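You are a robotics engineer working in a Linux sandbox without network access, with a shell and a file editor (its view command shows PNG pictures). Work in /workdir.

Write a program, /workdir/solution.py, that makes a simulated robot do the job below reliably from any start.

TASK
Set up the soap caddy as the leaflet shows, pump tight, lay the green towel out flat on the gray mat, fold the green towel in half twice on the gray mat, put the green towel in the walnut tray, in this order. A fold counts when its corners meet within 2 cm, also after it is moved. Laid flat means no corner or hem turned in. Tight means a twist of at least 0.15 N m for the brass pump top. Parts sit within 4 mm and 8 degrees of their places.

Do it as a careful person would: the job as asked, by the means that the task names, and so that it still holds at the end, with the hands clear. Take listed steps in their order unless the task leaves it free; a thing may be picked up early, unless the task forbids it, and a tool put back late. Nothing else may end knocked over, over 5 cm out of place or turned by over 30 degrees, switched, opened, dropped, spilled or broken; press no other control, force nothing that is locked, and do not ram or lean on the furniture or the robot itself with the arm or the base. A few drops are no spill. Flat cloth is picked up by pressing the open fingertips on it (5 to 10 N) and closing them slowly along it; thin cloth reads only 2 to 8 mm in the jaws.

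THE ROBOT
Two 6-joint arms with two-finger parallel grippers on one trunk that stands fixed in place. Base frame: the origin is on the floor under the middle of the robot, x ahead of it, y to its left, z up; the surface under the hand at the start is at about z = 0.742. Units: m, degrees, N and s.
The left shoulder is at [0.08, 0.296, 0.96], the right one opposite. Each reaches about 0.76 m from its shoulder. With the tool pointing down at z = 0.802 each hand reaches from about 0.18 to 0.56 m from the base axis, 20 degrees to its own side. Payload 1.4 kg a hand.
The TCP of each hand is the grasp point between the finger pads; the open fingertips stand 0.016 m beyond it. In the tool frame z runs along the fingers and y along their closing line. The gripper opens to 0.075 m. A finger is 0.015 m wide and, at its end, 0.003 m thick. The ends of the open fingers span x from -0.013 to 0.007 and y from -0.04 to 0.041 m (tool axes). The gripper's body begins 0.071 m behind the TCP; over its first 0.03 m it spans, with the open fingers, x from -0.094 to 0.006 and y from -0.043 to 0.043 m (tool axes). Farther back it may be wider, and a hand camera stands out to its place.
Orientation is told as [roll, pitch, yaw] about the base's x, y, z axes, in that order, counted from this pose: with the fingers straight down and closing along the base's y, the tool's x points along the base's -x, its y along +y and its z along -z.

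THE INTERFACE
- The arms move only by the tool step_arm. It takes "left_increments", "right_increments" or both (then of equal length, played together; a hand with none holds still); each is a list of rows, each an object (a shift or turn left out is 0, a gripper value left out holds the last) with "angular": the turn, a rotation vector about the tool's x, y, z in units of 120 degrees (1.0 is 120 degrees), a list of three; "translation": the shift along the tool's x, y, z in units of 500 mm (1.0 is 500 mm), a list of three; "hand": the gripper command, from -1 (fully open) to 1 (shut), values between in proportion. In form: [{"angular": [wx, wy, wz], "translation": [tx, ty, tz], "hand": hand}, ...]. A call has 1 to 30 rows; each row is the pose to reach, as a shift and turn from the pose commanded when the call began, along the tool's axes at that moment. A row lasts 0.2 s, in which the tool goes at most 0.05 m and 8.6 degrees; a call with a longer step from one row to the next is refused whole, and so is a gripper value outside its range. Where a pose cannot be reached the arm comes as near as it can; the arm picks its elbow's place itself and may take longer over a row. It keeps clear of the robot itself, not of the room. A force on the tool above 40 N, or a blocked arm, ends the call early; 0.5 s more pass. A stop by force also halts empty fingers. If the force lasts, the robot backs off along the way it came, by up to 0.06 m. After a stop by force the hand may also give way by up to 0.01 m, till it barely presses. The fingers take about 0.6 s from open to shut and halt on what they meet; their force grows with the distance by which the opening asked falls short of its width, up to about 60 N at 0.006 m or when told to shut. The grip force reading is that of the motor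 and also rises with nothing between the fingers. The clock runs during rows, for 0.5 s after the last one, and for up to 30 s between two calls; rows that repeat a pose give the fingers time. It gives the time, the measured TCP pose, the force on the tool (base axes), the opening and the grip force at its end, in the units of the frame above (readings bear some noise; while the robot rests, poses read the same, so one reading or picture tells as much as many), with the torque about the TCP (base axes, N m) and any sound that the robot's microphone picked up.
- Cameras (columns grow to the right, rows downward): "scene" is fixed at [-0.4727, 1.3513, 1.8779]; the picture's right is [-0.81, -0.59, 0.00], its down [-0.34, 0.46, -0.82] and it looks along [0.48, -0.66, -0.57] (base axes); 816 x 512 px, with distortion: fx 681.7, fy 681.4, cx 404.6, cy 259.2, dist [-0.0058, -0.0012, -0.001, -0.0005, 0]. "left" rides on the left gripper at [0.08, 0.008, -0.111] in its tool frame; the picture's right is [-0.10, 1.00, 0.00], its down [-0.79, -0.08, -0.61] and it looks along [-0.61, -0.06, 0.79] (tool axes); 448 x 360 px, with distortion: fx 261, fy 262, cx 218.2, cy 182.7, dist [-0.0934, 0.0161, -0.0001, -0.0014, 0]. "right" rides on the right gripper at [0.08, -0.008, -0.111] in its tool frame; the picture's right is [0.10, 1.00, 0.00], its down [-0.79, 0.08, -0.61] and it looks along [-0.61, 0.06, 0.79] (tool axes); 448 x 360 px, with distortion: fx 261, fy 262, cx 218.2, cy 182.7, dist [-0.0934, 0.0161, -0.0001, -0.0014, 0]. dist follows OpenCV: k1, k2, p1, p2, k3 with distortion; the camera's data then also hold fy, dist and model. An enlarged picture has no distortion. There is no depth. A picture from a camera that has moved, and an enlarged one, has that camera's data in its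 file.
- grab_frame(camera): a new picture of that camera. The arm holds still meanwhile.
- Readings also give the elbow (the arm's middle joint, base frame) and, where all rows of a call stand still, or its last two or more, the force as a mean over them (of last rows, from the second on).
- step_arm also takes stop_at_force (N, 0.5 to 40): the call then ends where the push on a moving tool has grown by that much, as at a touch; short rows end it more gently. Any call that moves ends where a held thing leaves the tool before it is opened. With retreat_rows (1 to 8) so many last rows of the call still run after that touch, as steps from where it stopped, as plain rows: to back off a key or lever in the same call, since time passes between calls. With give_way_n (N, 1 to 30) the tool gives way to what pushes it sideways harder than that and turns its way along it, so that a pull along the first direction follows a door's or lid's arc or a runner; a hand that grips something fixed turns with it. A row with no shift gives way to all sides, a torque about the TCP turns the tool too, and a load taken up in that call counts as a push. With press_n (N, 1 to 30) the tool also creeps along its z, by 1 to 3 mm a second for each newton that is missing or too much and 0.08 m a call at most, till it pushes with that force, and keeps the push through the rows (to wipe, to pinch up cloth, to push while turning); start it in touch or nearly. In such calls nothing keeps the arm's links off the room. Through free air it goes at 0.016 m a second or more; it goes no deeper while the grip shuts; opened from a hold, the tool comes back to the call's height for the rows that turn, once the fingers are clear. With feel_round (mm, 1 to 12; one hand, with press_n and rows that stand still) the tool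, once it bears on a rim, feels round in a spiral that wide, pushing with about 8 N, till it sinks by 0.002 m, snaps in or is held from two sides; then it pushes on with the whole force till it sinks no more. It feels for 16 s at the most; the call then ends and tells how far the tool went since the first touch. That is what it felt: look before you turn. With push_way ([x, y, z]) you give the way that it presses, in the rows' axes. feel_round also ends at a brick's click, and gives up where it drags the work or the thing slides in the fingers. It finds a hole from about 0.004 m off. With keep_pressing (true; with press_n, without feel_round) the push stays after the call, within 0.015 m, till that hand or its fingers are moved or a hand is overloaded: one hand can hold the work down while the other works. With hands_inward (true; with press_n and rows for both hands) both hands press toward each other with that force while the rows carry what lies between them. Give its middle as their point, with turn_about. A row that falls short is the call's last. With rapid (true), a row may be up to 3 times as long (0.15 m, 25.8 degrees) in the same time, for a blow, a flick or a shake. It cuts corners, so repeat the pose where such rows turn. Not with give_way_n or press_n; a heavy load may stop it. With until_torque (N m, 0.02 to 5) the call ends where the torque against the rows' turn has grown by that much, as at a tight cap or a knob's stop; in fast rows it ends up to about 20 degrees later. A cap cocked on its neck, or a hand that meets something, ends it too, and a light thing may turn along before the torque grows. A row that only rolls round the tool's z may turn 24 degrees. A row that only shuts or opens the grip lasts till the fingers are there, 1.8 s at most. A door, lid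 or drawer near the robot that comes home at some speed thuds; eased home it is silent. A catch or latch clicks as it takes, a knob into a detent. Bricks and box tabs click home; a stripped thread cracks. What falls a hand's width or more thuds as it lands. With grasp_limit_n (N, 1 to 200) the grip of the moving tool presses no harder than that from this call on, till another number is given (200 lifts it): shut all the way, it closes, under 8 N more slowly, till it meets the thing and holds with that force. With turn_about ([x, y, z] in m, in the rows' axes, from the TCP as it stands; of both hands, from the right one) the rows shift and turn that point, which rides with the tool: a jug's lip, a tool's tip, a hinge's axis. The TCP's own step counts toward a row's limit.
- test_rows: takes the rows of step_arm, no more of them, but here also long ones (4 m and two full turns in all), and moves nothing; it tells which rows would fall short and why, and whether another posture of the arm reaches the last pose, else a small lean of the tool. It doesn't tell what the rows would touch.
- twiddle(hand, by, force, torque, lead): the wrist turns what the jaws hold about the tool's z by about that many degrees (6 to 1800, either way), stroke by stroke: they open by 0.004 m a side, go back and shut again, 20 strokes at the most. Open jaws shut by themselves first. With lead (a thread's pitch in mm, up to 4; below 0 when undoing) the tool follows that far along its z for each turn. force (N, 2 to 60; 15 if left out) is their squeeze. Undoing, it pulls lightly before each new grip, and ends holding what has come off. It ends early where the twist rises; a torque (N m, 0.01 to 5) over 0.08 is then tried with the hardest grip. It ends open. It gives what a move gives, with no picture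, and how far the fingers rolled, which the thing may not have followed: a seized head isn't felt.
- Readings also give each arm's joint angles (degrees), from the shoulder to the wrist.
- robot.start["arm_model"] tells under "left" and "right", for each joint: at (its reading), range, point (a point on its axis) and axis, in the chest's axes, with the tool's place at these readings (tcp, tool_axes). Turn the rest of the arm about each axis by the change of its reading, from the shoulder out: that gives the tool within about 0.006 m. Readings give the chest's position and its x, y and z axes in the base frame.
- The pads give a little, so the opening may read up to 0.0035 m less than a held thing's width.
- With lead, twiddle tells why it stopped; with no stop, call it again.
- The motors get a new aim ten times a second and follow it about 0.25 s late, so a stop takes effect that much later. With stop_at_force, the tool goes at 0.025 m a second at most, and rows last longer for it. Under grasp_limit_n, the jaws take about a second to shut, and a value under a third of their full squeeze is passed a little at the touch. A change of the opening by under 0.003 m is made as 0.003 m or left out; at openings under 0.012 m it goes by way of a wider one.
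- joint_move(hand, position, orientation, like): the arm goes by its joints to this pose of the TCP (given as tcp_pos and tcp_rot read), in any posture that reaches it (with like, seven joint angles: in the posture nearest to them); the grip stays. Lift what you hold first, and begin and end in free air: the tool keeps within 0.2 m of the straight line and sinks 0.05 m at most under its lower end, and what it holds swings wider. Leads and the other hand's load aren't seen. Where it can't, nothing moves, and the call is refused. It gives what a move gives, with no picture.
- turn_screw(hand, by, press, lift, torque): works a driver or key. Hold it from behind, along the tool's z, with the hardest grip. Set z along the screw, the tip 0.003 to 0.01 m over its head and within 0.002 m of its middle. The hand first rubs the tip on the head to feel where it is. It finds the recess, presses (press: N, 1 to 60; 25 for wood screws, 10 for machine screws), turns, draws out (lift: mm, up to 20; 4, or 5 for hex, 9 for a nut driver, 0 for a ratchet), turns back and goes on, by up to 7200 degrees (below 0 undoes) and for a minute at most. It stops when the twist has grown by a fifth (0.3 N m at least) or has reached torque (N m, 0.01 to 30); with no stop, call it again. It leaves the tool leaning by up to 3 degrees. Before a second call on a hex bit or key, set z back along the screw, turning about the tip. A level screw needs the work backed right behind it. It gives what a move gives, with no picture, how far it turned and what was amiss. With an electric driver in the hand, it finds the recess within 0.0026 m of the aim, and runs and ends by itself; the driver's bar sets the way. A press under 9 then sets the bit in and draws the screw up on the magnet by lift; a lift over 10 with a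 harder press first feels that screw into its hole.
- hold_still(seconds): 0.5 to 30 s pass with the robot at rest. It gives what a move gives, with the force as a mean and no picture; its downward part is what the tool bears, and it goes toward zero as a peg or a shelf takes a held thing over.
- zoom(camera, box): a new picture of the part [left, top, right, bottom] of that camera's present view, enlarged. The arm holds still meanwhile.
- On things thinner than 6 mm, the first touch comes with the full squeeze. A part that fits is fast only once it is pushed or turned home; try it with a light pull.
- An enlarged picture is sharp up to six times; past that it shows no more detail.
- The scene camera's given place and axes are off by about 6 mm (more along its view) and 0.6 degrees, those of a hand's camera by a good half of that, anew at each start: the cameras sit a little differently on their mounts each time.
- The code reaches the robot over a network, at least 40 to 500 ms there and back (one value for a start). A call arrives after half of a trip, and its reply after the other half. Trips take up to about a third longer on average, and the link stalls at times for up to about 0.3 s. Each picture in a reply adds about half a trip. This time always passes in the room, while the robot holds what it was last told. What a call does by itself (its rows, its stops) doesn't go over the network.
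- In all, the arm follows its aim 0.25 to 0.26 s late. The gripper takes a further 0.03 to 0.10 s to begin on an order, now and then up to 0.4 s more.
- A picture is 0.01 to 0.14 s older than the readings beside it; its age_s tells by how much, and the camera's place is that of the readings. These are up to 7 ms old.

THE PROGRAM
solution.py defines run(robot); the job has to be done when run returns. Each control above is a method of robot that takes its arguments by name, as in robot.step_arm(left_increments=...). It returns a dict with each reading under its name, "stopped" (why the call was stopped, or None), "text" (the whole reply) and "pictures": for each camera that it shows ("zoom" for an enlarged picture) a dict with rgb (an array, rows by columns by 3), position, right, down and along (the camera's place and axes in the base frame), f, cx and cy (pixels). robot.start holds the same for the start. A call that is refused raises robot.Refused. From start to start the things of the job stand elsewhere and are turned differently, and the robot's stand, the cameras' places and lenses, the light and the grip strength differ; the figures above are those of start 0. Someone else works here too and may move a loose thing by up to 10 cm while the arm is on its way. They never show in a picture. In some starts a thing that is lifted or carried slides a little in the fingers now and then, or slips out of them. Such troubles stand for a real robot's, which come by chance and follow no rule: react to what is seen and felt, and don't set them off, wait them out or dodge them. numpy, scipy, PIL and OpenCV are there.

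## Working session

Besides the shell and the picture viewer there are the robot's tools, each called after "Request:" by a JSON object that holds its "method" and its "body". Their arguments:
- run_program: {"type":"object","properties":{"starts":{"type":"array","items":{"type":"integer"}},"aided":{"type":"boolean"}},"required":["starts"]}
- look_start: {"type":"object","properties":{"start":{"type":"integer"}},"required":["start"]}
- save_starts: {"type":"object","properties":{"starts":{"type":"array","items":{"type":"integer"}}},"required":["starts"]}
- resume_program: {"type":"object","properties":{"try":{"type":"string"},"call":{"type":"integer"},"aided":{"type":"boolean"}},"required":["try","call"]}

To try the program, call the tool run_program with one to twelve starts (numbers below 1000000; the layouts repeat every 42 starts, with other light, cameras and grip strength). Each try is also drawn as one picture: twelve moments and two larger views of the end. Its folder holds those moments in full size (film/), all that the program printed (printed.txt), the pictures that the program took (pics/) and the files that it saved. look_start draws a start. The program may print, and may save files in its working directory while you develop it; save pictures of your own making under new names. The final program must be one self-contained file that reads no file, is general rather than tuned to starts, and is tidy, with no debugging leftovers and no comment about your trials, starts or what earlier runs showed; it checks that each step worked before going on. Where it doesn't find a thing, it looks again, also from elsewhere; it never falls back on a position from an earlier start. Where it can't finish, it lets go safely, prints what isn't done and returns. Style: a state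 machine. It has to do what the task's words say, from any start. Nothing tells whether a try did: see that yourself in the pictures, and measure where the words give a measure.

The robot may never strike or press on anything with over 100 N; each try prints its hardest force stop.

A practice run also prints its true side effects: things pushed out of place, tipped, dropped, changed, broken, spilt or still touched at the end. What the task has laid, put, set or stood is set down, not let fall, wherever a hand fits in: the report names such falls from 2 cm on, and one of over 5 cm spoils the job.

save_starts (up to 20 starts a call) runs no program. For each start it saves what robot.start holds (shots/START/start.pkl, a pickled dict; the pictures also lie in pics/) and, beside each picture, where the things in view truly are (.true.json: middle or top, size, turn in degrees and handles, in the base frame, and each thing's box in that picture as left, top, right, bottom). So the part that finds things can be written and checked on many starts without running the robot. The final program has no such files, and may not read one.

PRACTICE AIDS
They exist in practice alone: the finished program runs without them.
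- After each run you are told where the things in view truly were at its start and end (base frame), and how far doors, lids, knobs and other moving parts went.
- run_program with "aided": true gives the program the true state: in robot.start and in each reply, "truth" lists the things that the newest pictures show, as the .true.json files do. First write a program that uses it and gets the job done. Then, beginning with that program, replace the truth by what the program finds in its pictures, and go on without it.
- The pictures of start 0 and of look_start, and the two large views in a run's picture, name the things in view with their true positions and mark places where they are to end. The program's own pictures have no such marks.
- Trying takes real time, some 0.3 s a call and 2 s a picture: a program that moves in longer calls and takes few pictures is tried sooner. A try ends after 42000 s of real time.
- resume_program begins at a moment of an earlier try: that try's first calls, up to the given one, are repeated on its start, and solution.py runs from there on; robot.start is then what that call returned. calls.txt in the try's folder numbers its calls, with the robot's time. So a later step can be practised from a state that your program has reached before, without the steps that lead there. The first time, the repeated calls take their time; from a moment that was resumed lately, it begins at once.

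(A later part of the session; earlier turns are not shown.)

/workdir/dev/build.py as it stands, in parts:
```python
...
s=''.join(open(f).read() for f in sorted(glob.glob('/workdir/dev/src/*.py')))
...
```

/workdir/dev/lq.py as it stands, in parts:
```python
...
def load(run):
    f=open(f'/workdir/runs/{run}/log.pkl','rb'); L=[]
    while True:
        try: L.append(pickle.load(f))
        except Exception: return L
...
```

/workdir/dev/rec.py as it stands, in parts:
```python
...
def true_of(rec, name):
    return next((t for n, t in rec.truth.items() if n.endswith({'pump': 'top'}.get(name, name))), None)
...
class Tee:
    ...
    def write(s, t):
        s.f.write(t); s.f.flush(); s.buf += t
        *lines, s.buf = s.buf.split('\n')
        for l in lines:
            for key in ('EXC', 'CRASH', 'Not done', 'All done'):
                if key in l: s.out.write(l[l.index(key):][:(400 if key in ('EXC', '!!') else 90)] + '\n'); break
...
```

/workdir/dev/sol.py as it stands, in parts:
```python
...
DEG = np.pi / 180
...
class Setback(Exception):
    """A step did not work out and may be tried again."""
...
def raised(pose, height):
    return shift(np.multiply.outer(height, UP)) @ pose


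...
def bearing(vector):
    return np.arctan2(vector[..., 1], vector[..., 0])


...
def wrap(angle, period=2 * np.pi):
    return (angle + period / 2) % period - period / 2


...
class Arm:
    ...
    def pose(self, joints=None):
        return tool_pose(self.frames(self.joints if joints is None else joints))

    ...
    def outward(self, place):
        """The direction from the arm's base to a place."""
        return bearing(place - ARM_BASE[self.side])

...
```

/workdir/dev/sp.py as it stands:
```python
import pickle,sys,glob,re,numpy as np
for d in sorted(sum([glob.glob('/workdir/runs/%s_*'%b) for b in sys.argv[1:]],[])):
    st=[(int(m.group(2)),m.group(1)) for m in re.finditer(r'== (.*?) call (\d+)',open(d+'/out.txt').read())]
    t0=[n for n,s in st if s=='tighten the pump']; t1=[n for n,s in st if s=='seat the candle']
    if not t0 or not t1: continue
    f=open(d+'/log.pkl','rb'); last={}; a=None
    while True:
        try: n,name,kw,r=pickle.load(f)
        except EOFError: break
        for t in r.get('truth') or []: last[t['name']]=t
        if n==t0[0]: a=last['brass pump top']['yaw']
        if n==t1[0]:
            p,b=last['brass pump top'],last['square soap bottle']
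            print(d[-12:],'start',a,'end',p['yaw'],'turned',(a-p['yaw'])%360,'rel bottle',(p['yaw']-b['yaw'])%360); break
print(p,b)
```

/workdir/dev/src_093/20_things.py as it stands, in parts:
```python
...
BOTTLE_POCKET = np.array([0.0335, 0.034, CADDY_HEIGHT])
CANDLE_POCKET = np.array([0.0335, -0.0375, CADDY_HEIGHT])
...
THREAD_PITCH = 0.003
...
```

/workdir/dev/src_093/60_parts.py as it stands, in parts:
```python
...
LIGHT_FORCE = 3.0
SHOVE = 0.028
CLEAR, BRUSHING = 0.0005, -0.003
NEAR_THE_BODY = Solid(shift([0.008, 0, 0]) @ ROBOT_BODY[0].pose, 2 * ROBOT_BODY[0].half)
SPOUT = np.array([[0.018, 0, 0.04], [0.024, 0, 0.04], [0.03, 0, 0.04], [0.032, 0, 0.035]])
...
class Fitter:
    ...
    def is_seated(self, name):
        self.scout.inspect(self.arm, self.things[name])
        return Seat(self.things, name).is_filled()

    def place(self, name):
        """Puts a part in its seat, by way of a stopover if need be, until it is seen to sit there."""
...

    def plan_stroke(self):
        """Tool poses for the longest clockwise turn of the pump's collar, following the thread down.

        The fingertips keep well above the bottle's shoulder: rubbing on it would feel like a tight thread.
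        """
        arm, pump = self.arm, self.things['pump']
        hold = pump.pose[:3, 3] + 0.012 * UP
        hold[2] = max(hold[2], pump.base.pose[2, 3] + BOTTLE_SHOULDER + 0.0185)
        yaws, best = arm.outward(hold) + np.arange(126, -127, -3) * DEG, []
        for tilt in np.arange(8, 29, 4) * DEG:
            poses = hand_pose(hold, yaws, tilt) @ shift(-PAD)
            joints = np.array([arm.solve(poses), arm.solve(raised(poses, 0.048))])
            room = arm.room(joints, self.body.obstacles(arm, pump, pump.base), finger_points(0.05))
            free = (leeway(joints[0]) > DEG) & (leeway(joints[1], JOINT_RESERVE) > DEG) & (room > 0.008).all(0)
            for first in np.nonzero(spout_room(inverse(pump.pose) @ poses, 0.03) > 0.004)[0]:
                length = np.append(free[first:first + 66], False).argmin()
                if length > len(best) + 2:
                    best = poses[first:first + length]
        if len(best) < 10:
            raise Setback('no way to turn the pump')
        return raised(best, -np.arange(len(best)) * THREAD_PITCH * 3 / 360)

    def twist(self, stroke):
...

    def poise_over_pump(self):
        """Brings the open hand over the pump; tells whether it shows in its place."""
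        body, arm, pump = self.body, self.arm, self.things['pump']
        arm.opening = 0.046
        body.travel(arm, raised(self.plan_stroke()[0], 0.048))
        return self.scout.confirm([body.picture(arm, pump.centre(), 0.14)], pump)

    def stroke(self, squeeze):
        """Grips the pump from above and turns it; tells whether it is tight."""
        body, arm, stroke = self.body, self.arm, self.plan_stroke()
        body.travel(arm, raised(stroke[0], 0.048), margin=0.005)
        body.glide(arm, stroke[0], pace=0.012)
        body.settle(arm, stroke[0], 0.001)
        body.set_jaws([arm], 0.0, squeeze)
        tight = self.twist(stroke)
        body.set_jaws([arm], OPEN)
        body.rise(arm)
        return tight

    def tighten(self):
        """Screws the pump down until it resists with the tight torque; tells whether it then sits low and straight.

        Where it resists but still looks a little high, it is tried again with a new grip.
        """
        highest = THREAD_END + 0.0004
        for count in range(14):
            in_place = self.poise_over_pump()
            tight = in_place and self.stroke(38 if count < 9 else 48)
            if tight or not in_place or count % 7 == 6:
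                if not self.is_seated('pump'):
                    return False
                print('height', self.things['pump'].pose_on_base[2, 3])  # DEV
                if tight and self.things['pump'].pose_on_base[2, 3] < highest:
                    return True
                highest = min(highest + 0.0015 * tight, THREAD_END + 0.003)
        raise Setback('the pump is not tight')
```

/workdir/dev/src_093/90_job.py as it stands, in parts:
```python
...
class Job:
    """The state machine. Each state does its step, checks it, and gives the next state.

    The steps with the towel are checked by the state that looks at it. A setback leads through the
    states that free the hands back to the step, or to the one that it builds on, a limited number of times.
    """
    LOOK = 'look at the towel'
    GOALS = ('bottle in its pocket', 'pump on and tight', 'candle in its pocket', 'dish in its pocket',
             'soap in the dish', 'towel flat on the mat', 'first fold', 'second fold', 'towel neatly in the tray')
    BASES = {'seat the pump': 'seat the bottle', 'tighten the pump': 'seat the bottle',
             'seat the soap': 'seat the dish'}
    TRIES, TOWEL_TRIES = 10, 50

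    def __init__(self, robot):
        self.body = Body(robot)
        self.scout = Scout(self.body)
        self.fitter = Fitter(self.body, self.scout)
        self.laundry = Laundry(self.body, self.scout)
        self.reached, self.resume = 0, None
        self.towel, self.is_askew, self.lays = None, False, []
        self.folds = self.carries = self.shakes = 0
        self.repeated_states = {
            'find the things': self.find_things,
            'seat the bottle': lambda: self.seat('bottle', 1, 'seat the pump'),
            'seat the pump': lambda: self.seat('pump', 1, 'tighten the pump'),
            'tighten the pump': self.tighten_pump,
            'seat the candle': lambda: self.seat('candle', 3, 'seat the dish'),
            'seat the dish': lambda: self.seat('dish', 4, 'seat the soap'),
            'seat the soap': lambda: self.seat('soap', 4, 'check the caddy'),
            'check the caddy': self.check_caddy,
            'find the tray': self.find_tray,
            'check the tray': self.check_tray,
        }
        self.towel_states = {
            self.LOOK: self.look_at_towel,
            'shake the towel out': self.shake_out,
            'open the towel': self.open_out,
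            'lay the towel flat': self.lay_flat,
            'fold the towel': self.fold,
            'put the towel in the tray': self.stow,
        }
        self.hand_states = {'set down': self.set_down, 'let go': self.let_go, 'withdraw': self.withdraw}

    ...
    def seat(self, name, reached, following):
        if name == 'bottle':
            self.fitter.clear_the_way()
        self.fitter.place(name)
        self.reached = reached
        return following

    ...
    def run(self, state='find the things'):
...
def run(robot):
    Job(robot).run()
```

View /workdir/dev/a.png

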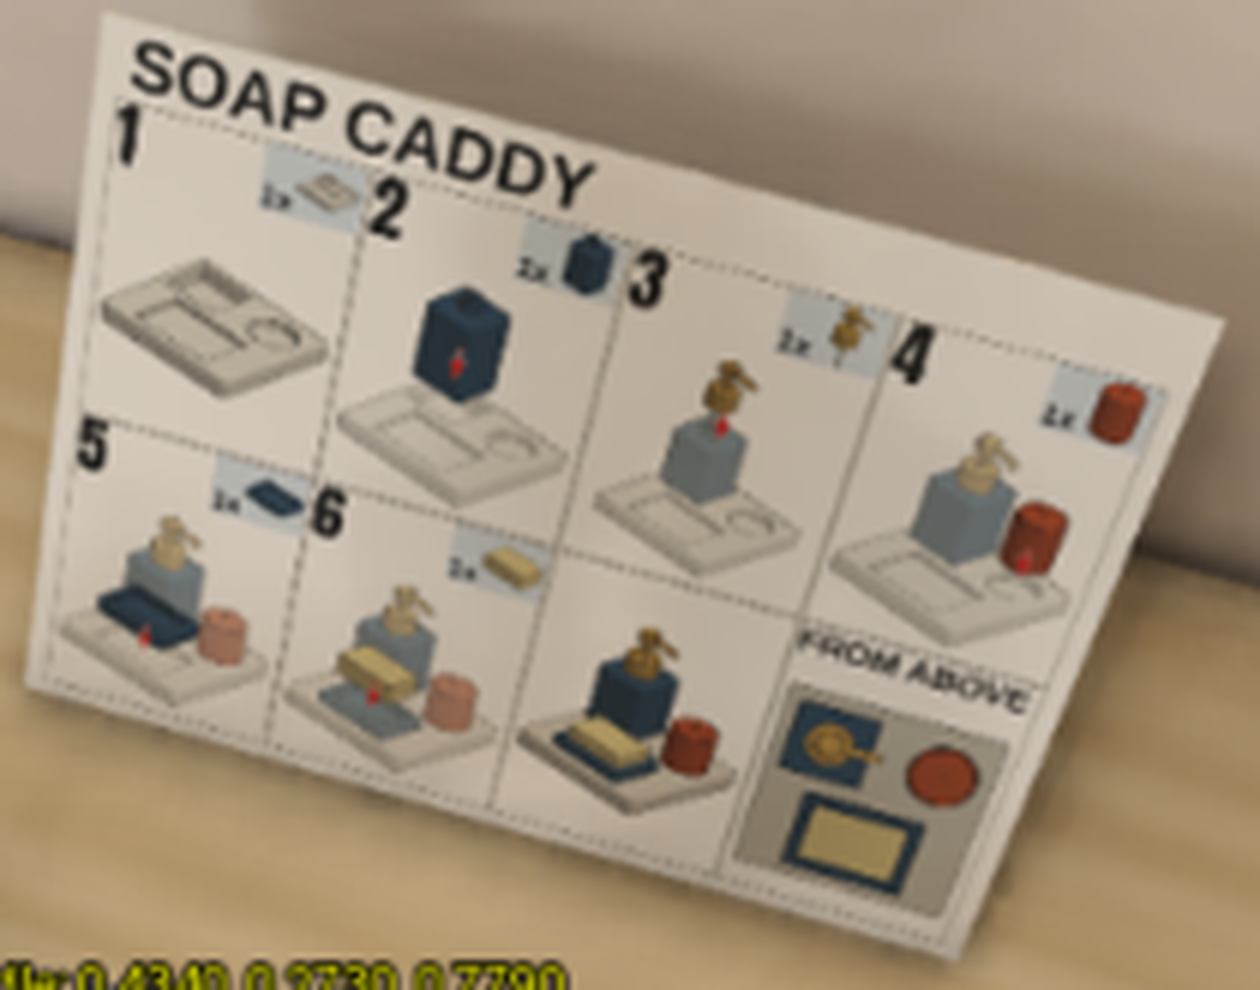

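```bash
cd /workdir/dev; sed -n 1,230p src/50_scout.py | awk '/def (refit|confirm|find_spout|inspect|doubtful_parts|refresh_caddy)/{p=1} /^    def /{if($0!~/def (refit|confirm|find_spout|inspect|doubtful_parts|refresh_caddy)/)p=0} p'; grep -n "THREAD\|TUBE\|'pump'" src/20_things.py; cat > sp2.py <<'E'
import pickle,sys,glob,re,numpy as np
E=[]
for d in sorted(sum([glob.glob('/workdir/runs/%s_*'%b) for b in sys.argv[1:]],[])):
    st=[(int(m.group(2)),m.group(1)) for m in re.finditer(r'== (.*?) call (\d+)',open(d+'/out.txt').read())]
    t0=[n for n,s in st if s=='tighten the pump']; t1=[n for n,s in st if s=='seat the candle']
    if not t0 or not t1: continue
    f=open(d+'/log.pkl','rb'); last={}; e=[]; cur=[]
    while True:
        n,name,kw,r=pickle.load(f)
        for t in r.get('truth') or []: last[t['name']]=t
        if n==t0[0]: a=last['brass pump top']['yaw']
        if 'until_torque' in kw and n>t0[0]: cur.append((int((a-last['brass pump top']['yaw'])%360) if any('top' in t['name'] for t in r.get('truth') or []) else None,round(r['left_tcp_rot'][2]),r['left_wrist_torque'][2]))
        if n in (t0[0],t1[0]):
            P=pickle.load(open(d+'/cp_%d.pkl'%n,'rb'))['things']['pump']
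            e.append(round((np.degrees(np.arctan2(P[1,0],P[0,0]))-last['brass pump top']['yaw']+180)%360-180,1))
        if n==t1[0]: break
    E.append(e)
    if len(E)%3==0: print(d[-8:],e,cur[-5:])
print(np.array(E).T.tolist())
E
python sp2.py 066 077 081
```

```text
    def find_spout(self, views, span=180):
        pump = self.things['pump']
        spout = Thing('spout', pump.colour, pump.pieces[3:5], [])
        poses = pump.pose @ turn('z', np.arange(-span, span + 1, 4) * DEG)
        lowest = apply(poses, spout.points)[..., 2].min(1)
        poses = poses[lowest >= min(TABLE - 0.003, lowest.max())]
        pose, score = best_pose(views, spout, poses, self.body.solids(pump) + pump.solids()[:2], 0, 1)
        if score > 0.2:
            pump.pose = pose

    def refit(self, views, thing, pose, freedom, reaches):
        """Fits a thing in these views, starting from a pose; gives its new pose and the evidence."""
        before, thing.pose = thing.pose, pose
        caddy = self.things['caddy']
        anchors = [caddy] if thing.base else []
        Fit(views, {thing: freedom}, anchors, self.scenery, known_cameras=len(views) == 1).run(reaches)
        if thing.name == 'pump' and thing is not self.body.left.held:
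            self.find_spout(views)
        pose, thing.pose = thing.pose, before
        return pose, evidence(views, thing, pose, self.body.solids(thing))[0]

    def confirm(self, views, thing):
        """Fits a thing anew, from two views on also tipped; tells whether it is still about where it was."""
        solids = self.body.solids(thing)
        shifted = best_pose(views, thing, [thing.pose], solids, 0.006, 0.001)[0]
        pose, score = self.refit(views, thing, shifted, usual_freedom(thing), (6, 3, 2))
        print('confirm', thing.name, round(score, 2), end=' ')  # DEV
        if len(views) > 1:
            poses = [nudged(thing.pose, rise * UP, tip) for tip in TIPPINGS for rise in (0, 0.005, 0.01)]
            start = pose if score > 0.6 else best_pose(views, thing, poses, solids, 0.012, 0.002)[0]
            tipped, better = self.refit(views, thing, start, ANY_WAY, (10, 6, 3, 2))
            print(round(better, 2), np.concatenate(between(pose, tipped))[2:5] * 1e3, end=' ')  # DEV
            may_lean = thing.name == 'pump' or gap(apply(tipped, thing.points), 0.0, solids) < 0.006
            if better > score + 0.07 and (may_lean or norm(between(pose, tipped)[1]) < 3 * DEG):
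                pose, score = tipped, better
        print(np.concatenate(between(thing.pose, pose))[[0, 1, 2, 5]] * 1e3)  # DEV
        if score >= 0.3:
            thing.pose = pose
        return score >= 0.3

    def refresh_caddy(self, views):
        """Fits the caddy anew, which the work on it may have shifted, and takes its parts along."""
        caddy = self.things['caddy']
        before = caddy.pose  # DEV
        Fit(views, {caddy: STEADY}, (), self.scenery).run((8, 4, 2))
        print('caddy', round(evidence(views, caddy, caddy.pose, self.body.solids(caddy))[0], 2), np.concatenate(between(before, caddy.pose))[[0, 1, 5]] * 1e3, end=' ')  # DEV
        self.follow_bases()

    def doubtful_parts(self, arm):
        """The names of the seated parts that a look at the whole caddy does not bear out."""
        views = self.circle(arm, self.things['caddy'], (0.27, 0.27), 25 * DEG, 0.24)
        self.refresh_caddy(views)
        scores = {name: best_pose(views, part, [part.pose], self.body.solids(part), 0.002, 0.001)[1]
                  for name, part in self.things.items() if part.base}
        print('check', {name: round(score, 2) for name, score in scores.items()})  # DEV
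        return [name for name, score in scores.items() if score < 0.3]

    def inspect(self, arm, thing):
        """Looks closely at a part from two sides, and checks that what stands around it is still there."""
        views = []
        self.follow_bases()
        for _ in range(4):
            if thing.pose is None:
                self.search(arm, thing, views)
            views, closer = [], []
            for _ in range(2):
                self.body.aim(arm, thing.centre(), 0.21, views, 20 * DEG, thing)
                views.append(self.body.picture(arm))
                closer.append(self.body.picture(arm, thing.centre(), 0.14))
            around = [self.things[name] for name in ('caddy',) + PARTS if name != thing.name]
            gone = [other for other in around if not other.base and (other.pose is None or self.is_gone(views, other))]
            for lost in gone:
                print('lost', lost.name)  # DEV
                self.search(arm, lost, views)
            if thing.base:
                self.refresh_caddy(views + closer)
            if self.confirm(closer, thing):
                return self.find_wick(arm, closer) if thing.name == 'candle' else None
            print('lost', thing.name)  # DEV
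            thing.base = None
            self.search(arm, thing, views)
        raise Setback(f'the {thing.name} could not be made out')


170:THREAD_START = 0.086
171:THREAD_END = 0.079
172:THREAD_PITCH = 0.003
174:TUBE_LENGTH = 0.0365
196:        Thing('pump', BRASS,
199:               rod((0, 0, 0), (0, 0, 0.0026 - TUBE_LENGTH), 0.0026)],
201:               box_solid((0.034, 0.006, 0.011), 0.033, 0.017), drum_solid(0.0025, -TUBE_LENGTH, 0)]),
start300 [np.float64(-0.0), np.float64(0.3)] [(85, -42, 0.11), (110, -66, 0.11), (133, -90, 0.09), (160, -116, 0.2), (178, 56, 0.35)]
start304 [np.float64(-0.3), np.float64(-0.6)] [(92, -50, 0.1), (116, -74, 0.09), (137, -94, 0.13), (157, 79, 0.13), (177, 59, 0.36)]
start309 [np.float64(0.2), np.float64(0.3)] [(102, -92, 0.09), (120, -110, 0.09), (140, 65, 0.13), (161, 44, 0.19), (175, 29, 0.31)]
start313 [np.float64(-0.6), np.float64(-2.2)] [(108, -60, 0.09), (131, -83, 0.11), (152, 92, 0.09), (174, 66, 0.26), (175, 55, 0.34)]
start330 [np.float64(-0.6), np.float64(-0.9)] [(106, -60, 0.09), (133, -87, 0.09), (151, -105, 0.05), (171, 70, 0.24), (181, 60, 0.37)]
start339 [np.float64(2.7), np.float64(0.0)] [(93, -20, 0.1), (117, -44, 0.11), (141, -68, 0.07), (165, -92, 0.2), (176, 63, -0.02)]
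start358 [np.float64(1.8), np.float64(0.4)] [(80, -67, 0.1), (104, -92, 0.08), (128, -116, 0.1), (148, 29, 0.08), (173, 3, 0.32)]
start368 [np.float64(-1.8), np.float64(-1.3)] [(81, 68, 0.11), (105, 44, 0.11), (129, 20, 0.09), (156, -7, 0.13), (176, -26, 0.31)]
start420 [np.float64(-0.5), np.float64(-0.5)] [(115, -101, 0.09), (124, -110, 0.08), (144, 38, 0.11), (168, 14, 0.27), (174, 7, 0.31)]
start454 [np.float64(-0.1), np.float64(-1.8)] [(118, -109, 0.11), (120, -112, 0.08), (141, 36, 0.1), (164, 12, 0.22), (176, 0, 0.37)]
[[0.9, -1.0, -0.0, 0.5, 1.1, -0.3, 0.3, 0.1, 0.2, -0.0, 0.9, -0.6, -0.2, 0.0, -0.6, 0.5, 0.6, 2.7, 0.2, -0.2, 1.8, -0.1, 0.2, -1.8, 1.4, 1.5, -0.5, 0.2, 1.5, -0.1], [-0.1, -0.6, 0.3, -0.4, 0.8, -0.6, -0.4, 0.3, 0.3, -0.5, 0.7, -2.2, -1.0, -0.1, -0.9, 1.3, 0.1, 0.0, -1.0, -2.4, 0.4, -0.6, 1.2, -1.3, -0.2, 1.2, -0.5, 0.3, 1.9, -1.8]]
```

```bash
cd /workdir/dev; grep -n "POCKET\|BOTTLE_" src/20_things.py | head -12; cat t_caddy.py; python - <<'E'
p='src/60_parts.py'; s=open(p).read()
def rep(a,b):
    global s
    assert s.count(a)==1,(a,s.count(a)); s=s.replace(a,b)
rep('''    def plan_stroke(self):
        """Tool poses for the longest clockwise turn of the pump's collar, following the thread down.
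''','''    def plan_stroke(self, angle):
        """Tool poses for the longest turn of the pump's collar along its thread, up to an angle (below 0: tighter).
''')
rep('''        yaws, best = arm.outward(hold) + np.arange(126, -127, -3) * DEG, []
''','''        way, most = np.sign(angle), int(np.clip(abs(angle) / (3 * DEG) + 2, 3, 66))
        yaws, best = arm.outward(hold) + way * np.arange(-126, 127, 3) * DEG, []
''')
rep('free[first:first + 66]','free[first:first + most]')
rep('''        if len(best) < 10:
            raise Setback('no way to turn the pump')
        return raised(best, -np.arange(len(best)) * THREAD_PITCH * 3 / 360)
''','''        if len(best) < min(10, most - 2):
            raise Setback('no way to turn the pump')
        return raised(best, way * np.arange(len(best)) * THREAD_PITCH * 3 / 360)
''')
rep('def poise_over_pump(self):','def poise_over_pump(self, angle):')
rep('raised(self.plan_stroke()[0], 0.048)','raised(self.plan_stroke(angle)[0], 0.048)')
rep('def stroke(self, squeeze):','def stroke(self, angle, squeeze=38):')
rep('self.arm, self.plan_stroke()','self.arm, self.plan_stroke(angle)')
rep('''self.poise_over_pump()
            tight = in_place and self.stroke(38 if''','''self.poise_over_pump(-THREAD_TURN)
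            tight = in_place and self.stroke(-THREAD_TURN, 38 if''')
rep('''    def tighten(self):
''','''    def spout_turn(self):
        """How far the spout is turned from the candle's pocket, at which it points in the leaflet."""
        caddy, pump = self.things['caddy'], self.things['pump']
        return wrap(bearing(pump.pose[:3, 0]) - bearing(caddy.pose[:3, :3] @ (CANDLE_POCKET - BOTTLE_POCKET)))

    def way_back(self):
        """The backward turn after which the whole thread brings the spout round to its place."""
        return (THREAD_TURN - self.spout_turn() + SPOUT_PLAY) % (2 * np.pi) - SPOUT_PLAY

    def wind_back(self):
        """Turns the loose pump backward on the neck, to where the thread has to start; tells whether it stays on."""
        for _ in range(8):
            if not self.poise_over_pump(self.way_back()) and not self.is_seated('pump'):
                return False
            spy(self, 'back')  # DEV
            if self.way_back() < SPOUT_PLAY:
                return True
            self.stroke(self.way_back())
        raise Setback('the pump does not turn back')

    def tighten(self):
''')
rep('''            tight = in_place and''','''            spy(self, 'forth')  # DEV
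            tight = in_place and''')
rep("""                print('height', self.things['pump'].pose_on_base[2, 3])  # DEV
""","""                print('height', self.things['pump'].pose_on_base[2, 3]); spy(self, 'end')  # DEV
""")
rep('SHOVE = 0.028\n','SHOVE = 0.028\nSPOUT_PLAY = 3.5 * DEG\n')
open(p,'w').write(s)
p='src/20_things.py'; s=open(p).read()
rep('THREAD_PITCH = 0.003\n','THREAD_PITCH = 0.003\nTHREAD_TURN = 897 * DEG\n')
open(p,'w').write(s)
p='src/90_job.py'; s=open(p).read()
rep("self.seat('pump', 1, 'tighten the pump'),\n","self.seat('pump', 1, 'wind the pump back'),\n            'wind the pump back': lambda: 'tighten the pump' if self.fitter.wind_back() else 'seat the bottle',\n")
rep("""'tighten the pump': 'seat the bottle',
             'seat the soap'""","""'wind the pump back': 'seat the bottle',
             'tighten the pump': 'seat the bottle', 'seat the soap'""")
open(p,'w').write(s)
E
cat >> x.py <<'E'

def spy(s,tag):
    g=true_of(s.body.robot,'pump'); c=true_of(s.body.robot,'caddy')
    print('\n##',s.body.robot.n,tag,'est %.1f true %.0f foot %.0f tilt %s caddy %s'%(s.spout_turn()/DEG,wrap(g['yaw']-c['yaw'],360),g['foot_top_z'][0]*1e3,g['tilt'],c['yaw']))
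E
cat > t_pump.py <<'E'
def main(rec):
    job=Job(rec)
    job.repeated_states['seat the candle']=lambda:'withdraw'; job.GOALS=job.GOALS[:2]
    job.run()
E
sh mk.sh t_pump.py
```

```text
165:BOTTLE_POCKET = np.array([0.0335, 0.034, CADDY_HEIGHT])
166:CANDLE_POCKET = np.array([0.0335, -0.0375, CADDY_HEIGHT])
167:DISH_POCKET = np.array([-0.032, 0.0, CADDY_HEIGHT])
168:BOTTLE_SHOULDER = 0.076
169:BOTTLE_HEIGHT = 0.090
184:              [square_rim(BOTTLE_POCKET, (0.051, 0.051)), round_rim(CANDLE_POCKET, 0.043),
185:               square_rim(DISH_POCKET, (0.0573, 0.0773))]),
187:              [block((0.05, 0.05, BOTTLE_SHOULDER), 0.002), drum(0.010, BOTTLE_SHOULDER, BOTTLE_HEIGHT)],
188:              [box_solid((0.05, 0.05, BOTTLE_SHOULDER)), drum_solid(0.010, BOTTLE_SHOULDER, BOTTLE_HEIGHT)],
189:              [round_rim(UP * BOTTLE_HEIGHT, 0.012, 16)]),
def main(rec):
    j=Job(rec); j.caddy_states['find the tray']=lambda: (show_things(j.body),'withdraw')[1]; j.GOALS=j.GOALS[:5]; j.run()
```

Request:
{"method": "run_program", "body": {"starts": [504,505,506,507], "aided": true}}

```text
start 504: the program ran to its end; ended at 1504 s after 1106 calls; force stops 0; side effects: none; picture: runs/096_start504/film.png
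truly, at the start (base frame, m): square soap bottle middle [0.246, 0.501, 0.785], turned -20.0 degrees; votive candle middle [0.324, 0.486, 0.765], turned -176.0 degrees; soap dish middle [0.208, 0.345, 0.749], turned -14.0 degrees; guest soap middle [0.222, 0.265, 0.751], turned 6.0 degrees; brass pump top middle [0.443, 0.532, 0.755], turned -149.0 degrees; green towel middle [0.533, -0.331, 0.759], its own corners [[0.515, -0.233, 0.743], [0.481, -0.344, 0.743], [0.479, -0.415, 0.763], [0.588, -0.232, 0.743]], 34% lying open; gray mat top [0.355, 0.005, 0.742], turned -90.0 degrees; walnut tray top [0.293, -0.38, 0.746], turned -101.0 degrees; pump stand middle [0.399, 0.433, 0.76], turned -90.0 degrees; marble soap caddy middle [0.35, 0.31, 0.751], turned -90.0 degrees; walnut tray middle [0.293, -0.38, 0.751], turned -101.0 degrees
truly, at the end (base frame, m): square soap bottle middle [0.38, 0.332, 0.793], turned -97.0 degrees; votive candle middle [0.324, 0.486, 0.765], turned -176.0 degrees; soap dish middle [0.208, 0.345, 0.749], turned -14.0 degrees; guest soap middle [0.222, 0.265, 0.751], turned 6.0 degrees; brass pump top middle [0.375, 0.339, 0.838], turned 128.0 degrees; green towel middle [0.533, -0.331, 0.759], its own corners [[0.515, -0.233, 0.743], [0.481, -0.344, 0.743], [0.479, -0.415, 0.763], [0.588, -0.232, 0.743]], 34% lying open; gray mat top [0.355, 0.005, 0.742], turned -90.0 degrees; walnut tray top [0.293, -0.38, 0.746], turned -101.0 degrees; marble soap caddy middle [0.344, 0.302, 0.751], turned -96.0 degrees; walnut tray middle [0.293, -0.38, 0.751], turned -101.0 degrees; pump stand middle [0.399, 0.433, 0.76], turned -90.0 degrees; soap caddy leaflet middle [0.685, 0.189, 0.873], turned -96.0 degrees
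Not done: pump on and tight

start 505: the program ran to its end; ended at 1730 s after 996 calls; force stops 0; side effects: none; picture: runs/096_start505/film.png
truly, at the start (base frame, m): square soap bottle middle [0.24, 0.562, 0.785], turned -21.0 degrees; votive candle middle [0.496, 0.535, 0.765], turned 24.0 degrees; soap dish middle [0.223, 0.466, 0.749], turned -1.0 degrees; guest soap middle [0.225, 0.319, 0.751], turned -9.0 degrees; brass pump top middle [0.388, 0.576, 0.755], turned 40.0 degrees; green towel middle [0.541, -0.3, 0.759], its own corners [[0.568, -0.215, 0.743], [0.485, -0.288, 0.743], [0.476, -0.343, 0.78], [0.636, -0.223, 0.743]], 33% lying open; gray mat top [0.355, 0.055, 0.742], turned -90.0 degrees; walnut tray top [0.27, -0.325, 0.746], turned -97.0 degrees; pump stand middle [0.399, 0.483, 0.76], turned -90.0 degrees; marble soap caddy middle [0.35, 0.36, 0.751], turned -90.0 degrees; walnut tray middle [0.27, -0.325, 0.751], turned -97.0 degrees
truly, at the end (base frame, m): square soap bottle middle [0.353, 0.401, 0.793], turned -45.0 degrees; votive candle middle [0.496, 0.535, 0.765], turned 24.0 degrees; soap dish middle [0.223, 0.466, 0.749], turned -1.0 degrees; guest soap middle [0.225, 0.319, 0.751], turned -9.0 degrees; brass pump top middle [0.357, 0.409, 0.838], turned 61.0 degrees; green towel middle [0.541, -0.3, 0.759], its own corners [[0.568, -0.215, 0.743], [0.485, -0.288, 0.743], [0.476, -0.343, 0.78], [0.636, -0.223, 0.743]], 33% lying open; gray mat top [0.355, 0.055, 0.742], turned -90.0 degrees; walnut tray top [0.27, -0.325, 0.746], turned -97.0 degrees; marble soap caddy middle [0.354, 0.354, 0.751], turned -44.0 degrees; walnut tray middle [0.27, -0.325, 0.751], turned -97.0 degrees; pump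 stand middle [0.399, 0.483, 0.76], turned -90.0 degrees; soap caddy leaflet middle [0.659, 0.269, 0.873], turned -82.0 degrees
Not done: pump on and tight

start 506: the program ran to its end; ended at 1417 s after 1199 calls; force stops 0; side effects: none; picture: runs/096_start506/film.png
truly, at the start (base frame, m): square soap bottle middle [0.558, 0.449, 0.785], turned -113.0 degrees; votive candle middle [0.386, 0.5, 0.765], turned 49.0 degrees; soap dish middle [0.296, 0.512, 0.749], turned -178.0 degrees; guest soap middle [0.265, 0.345, 0.751], turned 9.0 degrees; brass pump top middle [0.537, 0.58, 0.755], turned -14.0 degrees; green towel middle [0.565, -0.304, 0.76], its own corners [[0.577, -0.208, 0.743], [0.514, -0.298, 0.743], [0.47, -0.414, 0.761], [0.648, -0.229, 0.743]], 36% lying open; gray mat top [0.405, 0.055, 0.742], turned -90.0 degrees; marble soap caddy middle [0.4, 0.36, 0.751], turned -90.0 degrees; pump stand middle [0.474, 0.529, 0.76], turned -98.0 degrees; walnut tray middle [0.352, -0.334, 0.751], turned -107.0 degrees; soap caddy leaflet middle [0.728, 0.231, 0.873], turned -96.0 degrees
truly, at the end (base frame, m): square soap bottle middle [0.417, 0.397, 0.793], turned -67.0 degrees; votive candle middle [0.385, 0.502, 0.765], turned 49.0 degrees; soap dish middle [0.296, 0.512, 0.749], turned -178.0 degrees; guest soap middle [0.265, 0.345, 0.751], turned 9.0 degrees; brass pump top middle [0.425, 0.401, 0.838], turned 28.0 degrees; green towel middle [0.565, -0.304, 0.76], its own corners [[0.577, -0.208, 0.743], [0.514, -0.298, 0.743], [0.47, -0.414, 0.761], [0.648, -0.229, 0.743]], 36% lying open; gray mat top [0.405, 0.055, 0.742], turned -90.0 degrees; walnut tray top [0.352, -0.334, 0.746], turned -107.0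 degrees; walnut tray middle [0.352, -0.334, 0.751], turned -107.0 degrees; marble soap caddy middle [0.4, 0.352, 0.751], turned -66.0 degrees; pump stand middle [0.476, 0.532, 0.76], turned -101.0 degrees; soap caddy leaflet middle [0.728, 0.231, 0.873], turned -96.0 degrees
Not done: pump on and tight

start 507: the program ran to its end; ended at 1317 s after 1012 calls; force stops 0; side effects: none; picture: runs/096_start507/film.png
truly, at the start (base frame, m): square soap bottle middle [0.317, 0.604, 0.785], turned -43.0 degrees; votive candle middle [0.236, 0.513, 0.765], turned -90.0 degrees; soap dish middle [0.413, 0.559, 0.749], turned -70.0 degrees; guest soap middle [0.205, 0.641, 0.751], turned 151.0 degrees; brass pump top middle [0.533, 0.527, 0.784], turned -17.0 degrees; green towel middle [0.538, -0.296, 0.76], its own corners [[0.531, -0.191, 0.743], [0.48, -0.298, 0.743], [0.46, -0.419, 0.774], [0.618, -0.216, 0.745]], 38% lying open; gray mat top [0.355, 0.105, 0.742], turned -90.0 degrees; walnut tray top [0.301, -0.278, 0.746], turned -105.0 degrees; marble soap caddy middle [0.35, 0.41, 0.751], turned -90.0 degrees; pump stand middle [0.524, 0.53, 0.76], turned -107.0 degrees; walnut tray middle [0.301, -0.278, 0.751], turned -105.0 degrees; soap caddy leaflet middle [0.664, 0.21, 0.873], turned -77.0 degrees
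truly, at the end (base frame, m): square soap bottle middle [0.381, 0.445, 0.793], turned -88.0 degrees; votive candle middle [0.236, 0.513, 0.765], turned -90.0 degrees; soap dish middle [0.413, 0.559, 0.749], turned -70.0 degrees; brass pump top middle [0.375, 0.439, 0.838], turned -133.0 degrees; green towel middle [0.538, -0.296, 0.76], its own corners [[0.531, -0.191, 0.743], [0.48, -0.298, 0.743], [0.46, -0.419, 0.774], [0.618, -0.216, 0.745]], 38% lying open; gray mat top [0.355, 0.105, 0.742], turned -90.0 degrees; walnut tray top [0.301, -0.278, 0.746], turned -105.0 degrees; walnut tray middle [0.301, -0.278, 0.751], turned -105.0 degrees; marble soap caddy middle [0.35, 0.409, 0.751], turned -86.0 degrees; pump stand middle [0.515, 0.522, 0.76], turned -106.0 degrees; soap caddy leaflet middle [0.664, 0.21, 0.873], turned -77.0 degrees
Not done: pump on and tight
```

```bash
cd /workdir/dev; cp final_093.py ../solution.py; for s in 504 505 506 507; do echo == $s; grep -a "^##\|Setback" ../runs/096_start$s/out.txt | head -7 | cut -c1-110; done; python - <<'E'
import pickle
for s in (504,506):
    f=open(f'/workdir/runs/096_start{s}/log.pkl','rb'); k=0
    while k<7:
        n,name,kw,r=pickle.load(f)
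        if 'until_torque' in kw:
            k+=1; t={t['name'].split()[-1]:t for t in r.get('truth') or []}
            print(s,n,len(kw['left_increments']),r['left_tcp_rot'][2],r['left_wrist_torque'][2],r['left_contact_force'][2],(r['stopped'] or '')[:50],[t[x]['yaw'] for x in('top','bottle','caddy') if x in t])
E
```

```text
== 504
Setback in "seat the bottle": the bottle slipped out of the jaws
## 134 back est -137.4 true -137 foot 798 tilt 0 caddy -90.0
## 142 back est -119.0 true -133 foot 798 tilt 0 caddy -90.0
## 151 back est -117.7 true -136 foot 798 tilt 0 caddy -90.0
## 159 back est -113.7 true -136 foot 798 tilt 0 caddy -89.0
## 170 back est -109.8 true -136 foot 798 tilt 0 caddy -89.0
## 181 back est -92.1 true -134 foot 798 tilt 0 caddy -89.0
== 505
## 117 back est 103.5 true 104 foot 798 tilt 0 caddy -90.0
## 127 back est 104.3 true 105 foot 798 tilt 0 caddy -90.0
## 138 back est 106.5 true 105 foot 798 tilt 0 caddy -88.0
## 149 back est 107.9 true 104 foot 798 tilt 0 caddy -87.0
## 160 back est 107.7 true 105 foot 798 tilt 0 caddy -87.0
## 171 back est 108.6 true 105 foot 798 tilt 0 caddy -86.0
## 181 back est 108.8 true 105 foot 798 tilt 0 caddy -86.0
== 506
Setback in "seat the pump": the pump has moved
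## 269 back est 88.0 true 89 foot 798 tilt 0 caddy -89.0
## 278 back est 92.3 true 92 foot 798 tilt 0 caddy -89.0
## 289 back est 93.7 true 91 foot 798 tilt 0 caddy -87.0
## 297 back est 92.6 true 90 foot 798 tilt 0 caddy -87.0
## 305 back est 93.6 true 91 foot 798 tilt 0 caddy -87.0
## 314 back est 92.2 true 90 foot 798 tilt 0 caddy -87.0
== 507
## 126 back est -45.6 true -47 foot 798 tilt 0 caddy -90.0
## 135 back est -44.7 true -44 foot 798 tilt 0 caddy -90.0
## 144 back est -47.2 true -46 foot 798 tilt 0 caddy -90.0
## 152 back est -47.4 true -47 foot 798 tilt 0 caddy -89.0
## 162 back est -45.8 true -47 foot 798 tilt 0 caddy -89.0
## 170 back est -41.2 true -45 foot 798 tilt 0 caddy -89.0
## 178 back est -43.6 true -46 foot 798 tilt 0 caddy -89.0
504 138 4 -55.8 0.03 -0.2 stopped in row 4 (left hand): the torque grew by t [137.0, -89.0, -90.0]
504 147 4 -54.6 0.1 1.0 stopped in row 3 (left hand): the torque grew by t [134.0, -91.0, -90.0]
504 155 4 -52.4 0.11 -1.0 stopped in row 3 (left hand): the torque grew by t [135.0, -91.0, -89.0]
504 166 4 -46.0 0.09 0.3 stopped in row 3 (left hand): the torque grew by t [135.0, -90.0, -89.0]
504 177 4 -27.0 -0.01 0.3 stopped in row 4 (left hand): the torque grew by t [137.0, -89.0, -89.0]
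504 187 4 -23.7 0.08 -0.6 stopped in row 3 (left hand): the torque grew by t [137.0, -88.0, -86.0]
504 198 4 -13.6 0.08 -0.2 stopped in row 4 (left hand): the torque grew by t [137.0, -87.0, -86.0]
506 274 4 -10.5 0.04 -1.0 stopped in row 4 (left hand): the torque grew by t [3.0, -90.0, -89.0]
506 285 4 -10.5 0.0 0.6 stopped in row 3 (left hand): the torque grew by t [4.0, -88.0, -87.0]
506 293 4 -9.5 0.1 1.0 stopped in row 3 (left hand): the torque grew by t [3.0, -88.0, -87.0]
506 301 4 -8.9 0.07 2.5 stopped in row 3 (left hand): the torque grew by t [4.0, -88.0, -87.0]
506 310 4 -9.4 0.12 0.4 stopped in row 4 (left hand): the torque grew by t [3.0, -88.0, -87.0]
506 320 4 -8.8 0.02 -0.7 stopped in row 3 (left hand): the torque grew by t [5.0, -88.0, -87.0]
506 331 4 -9.2 0.08 0.5 stopped in row 3 (left hand): the torque grew by t [4.0, -88.0, -87.0]
```

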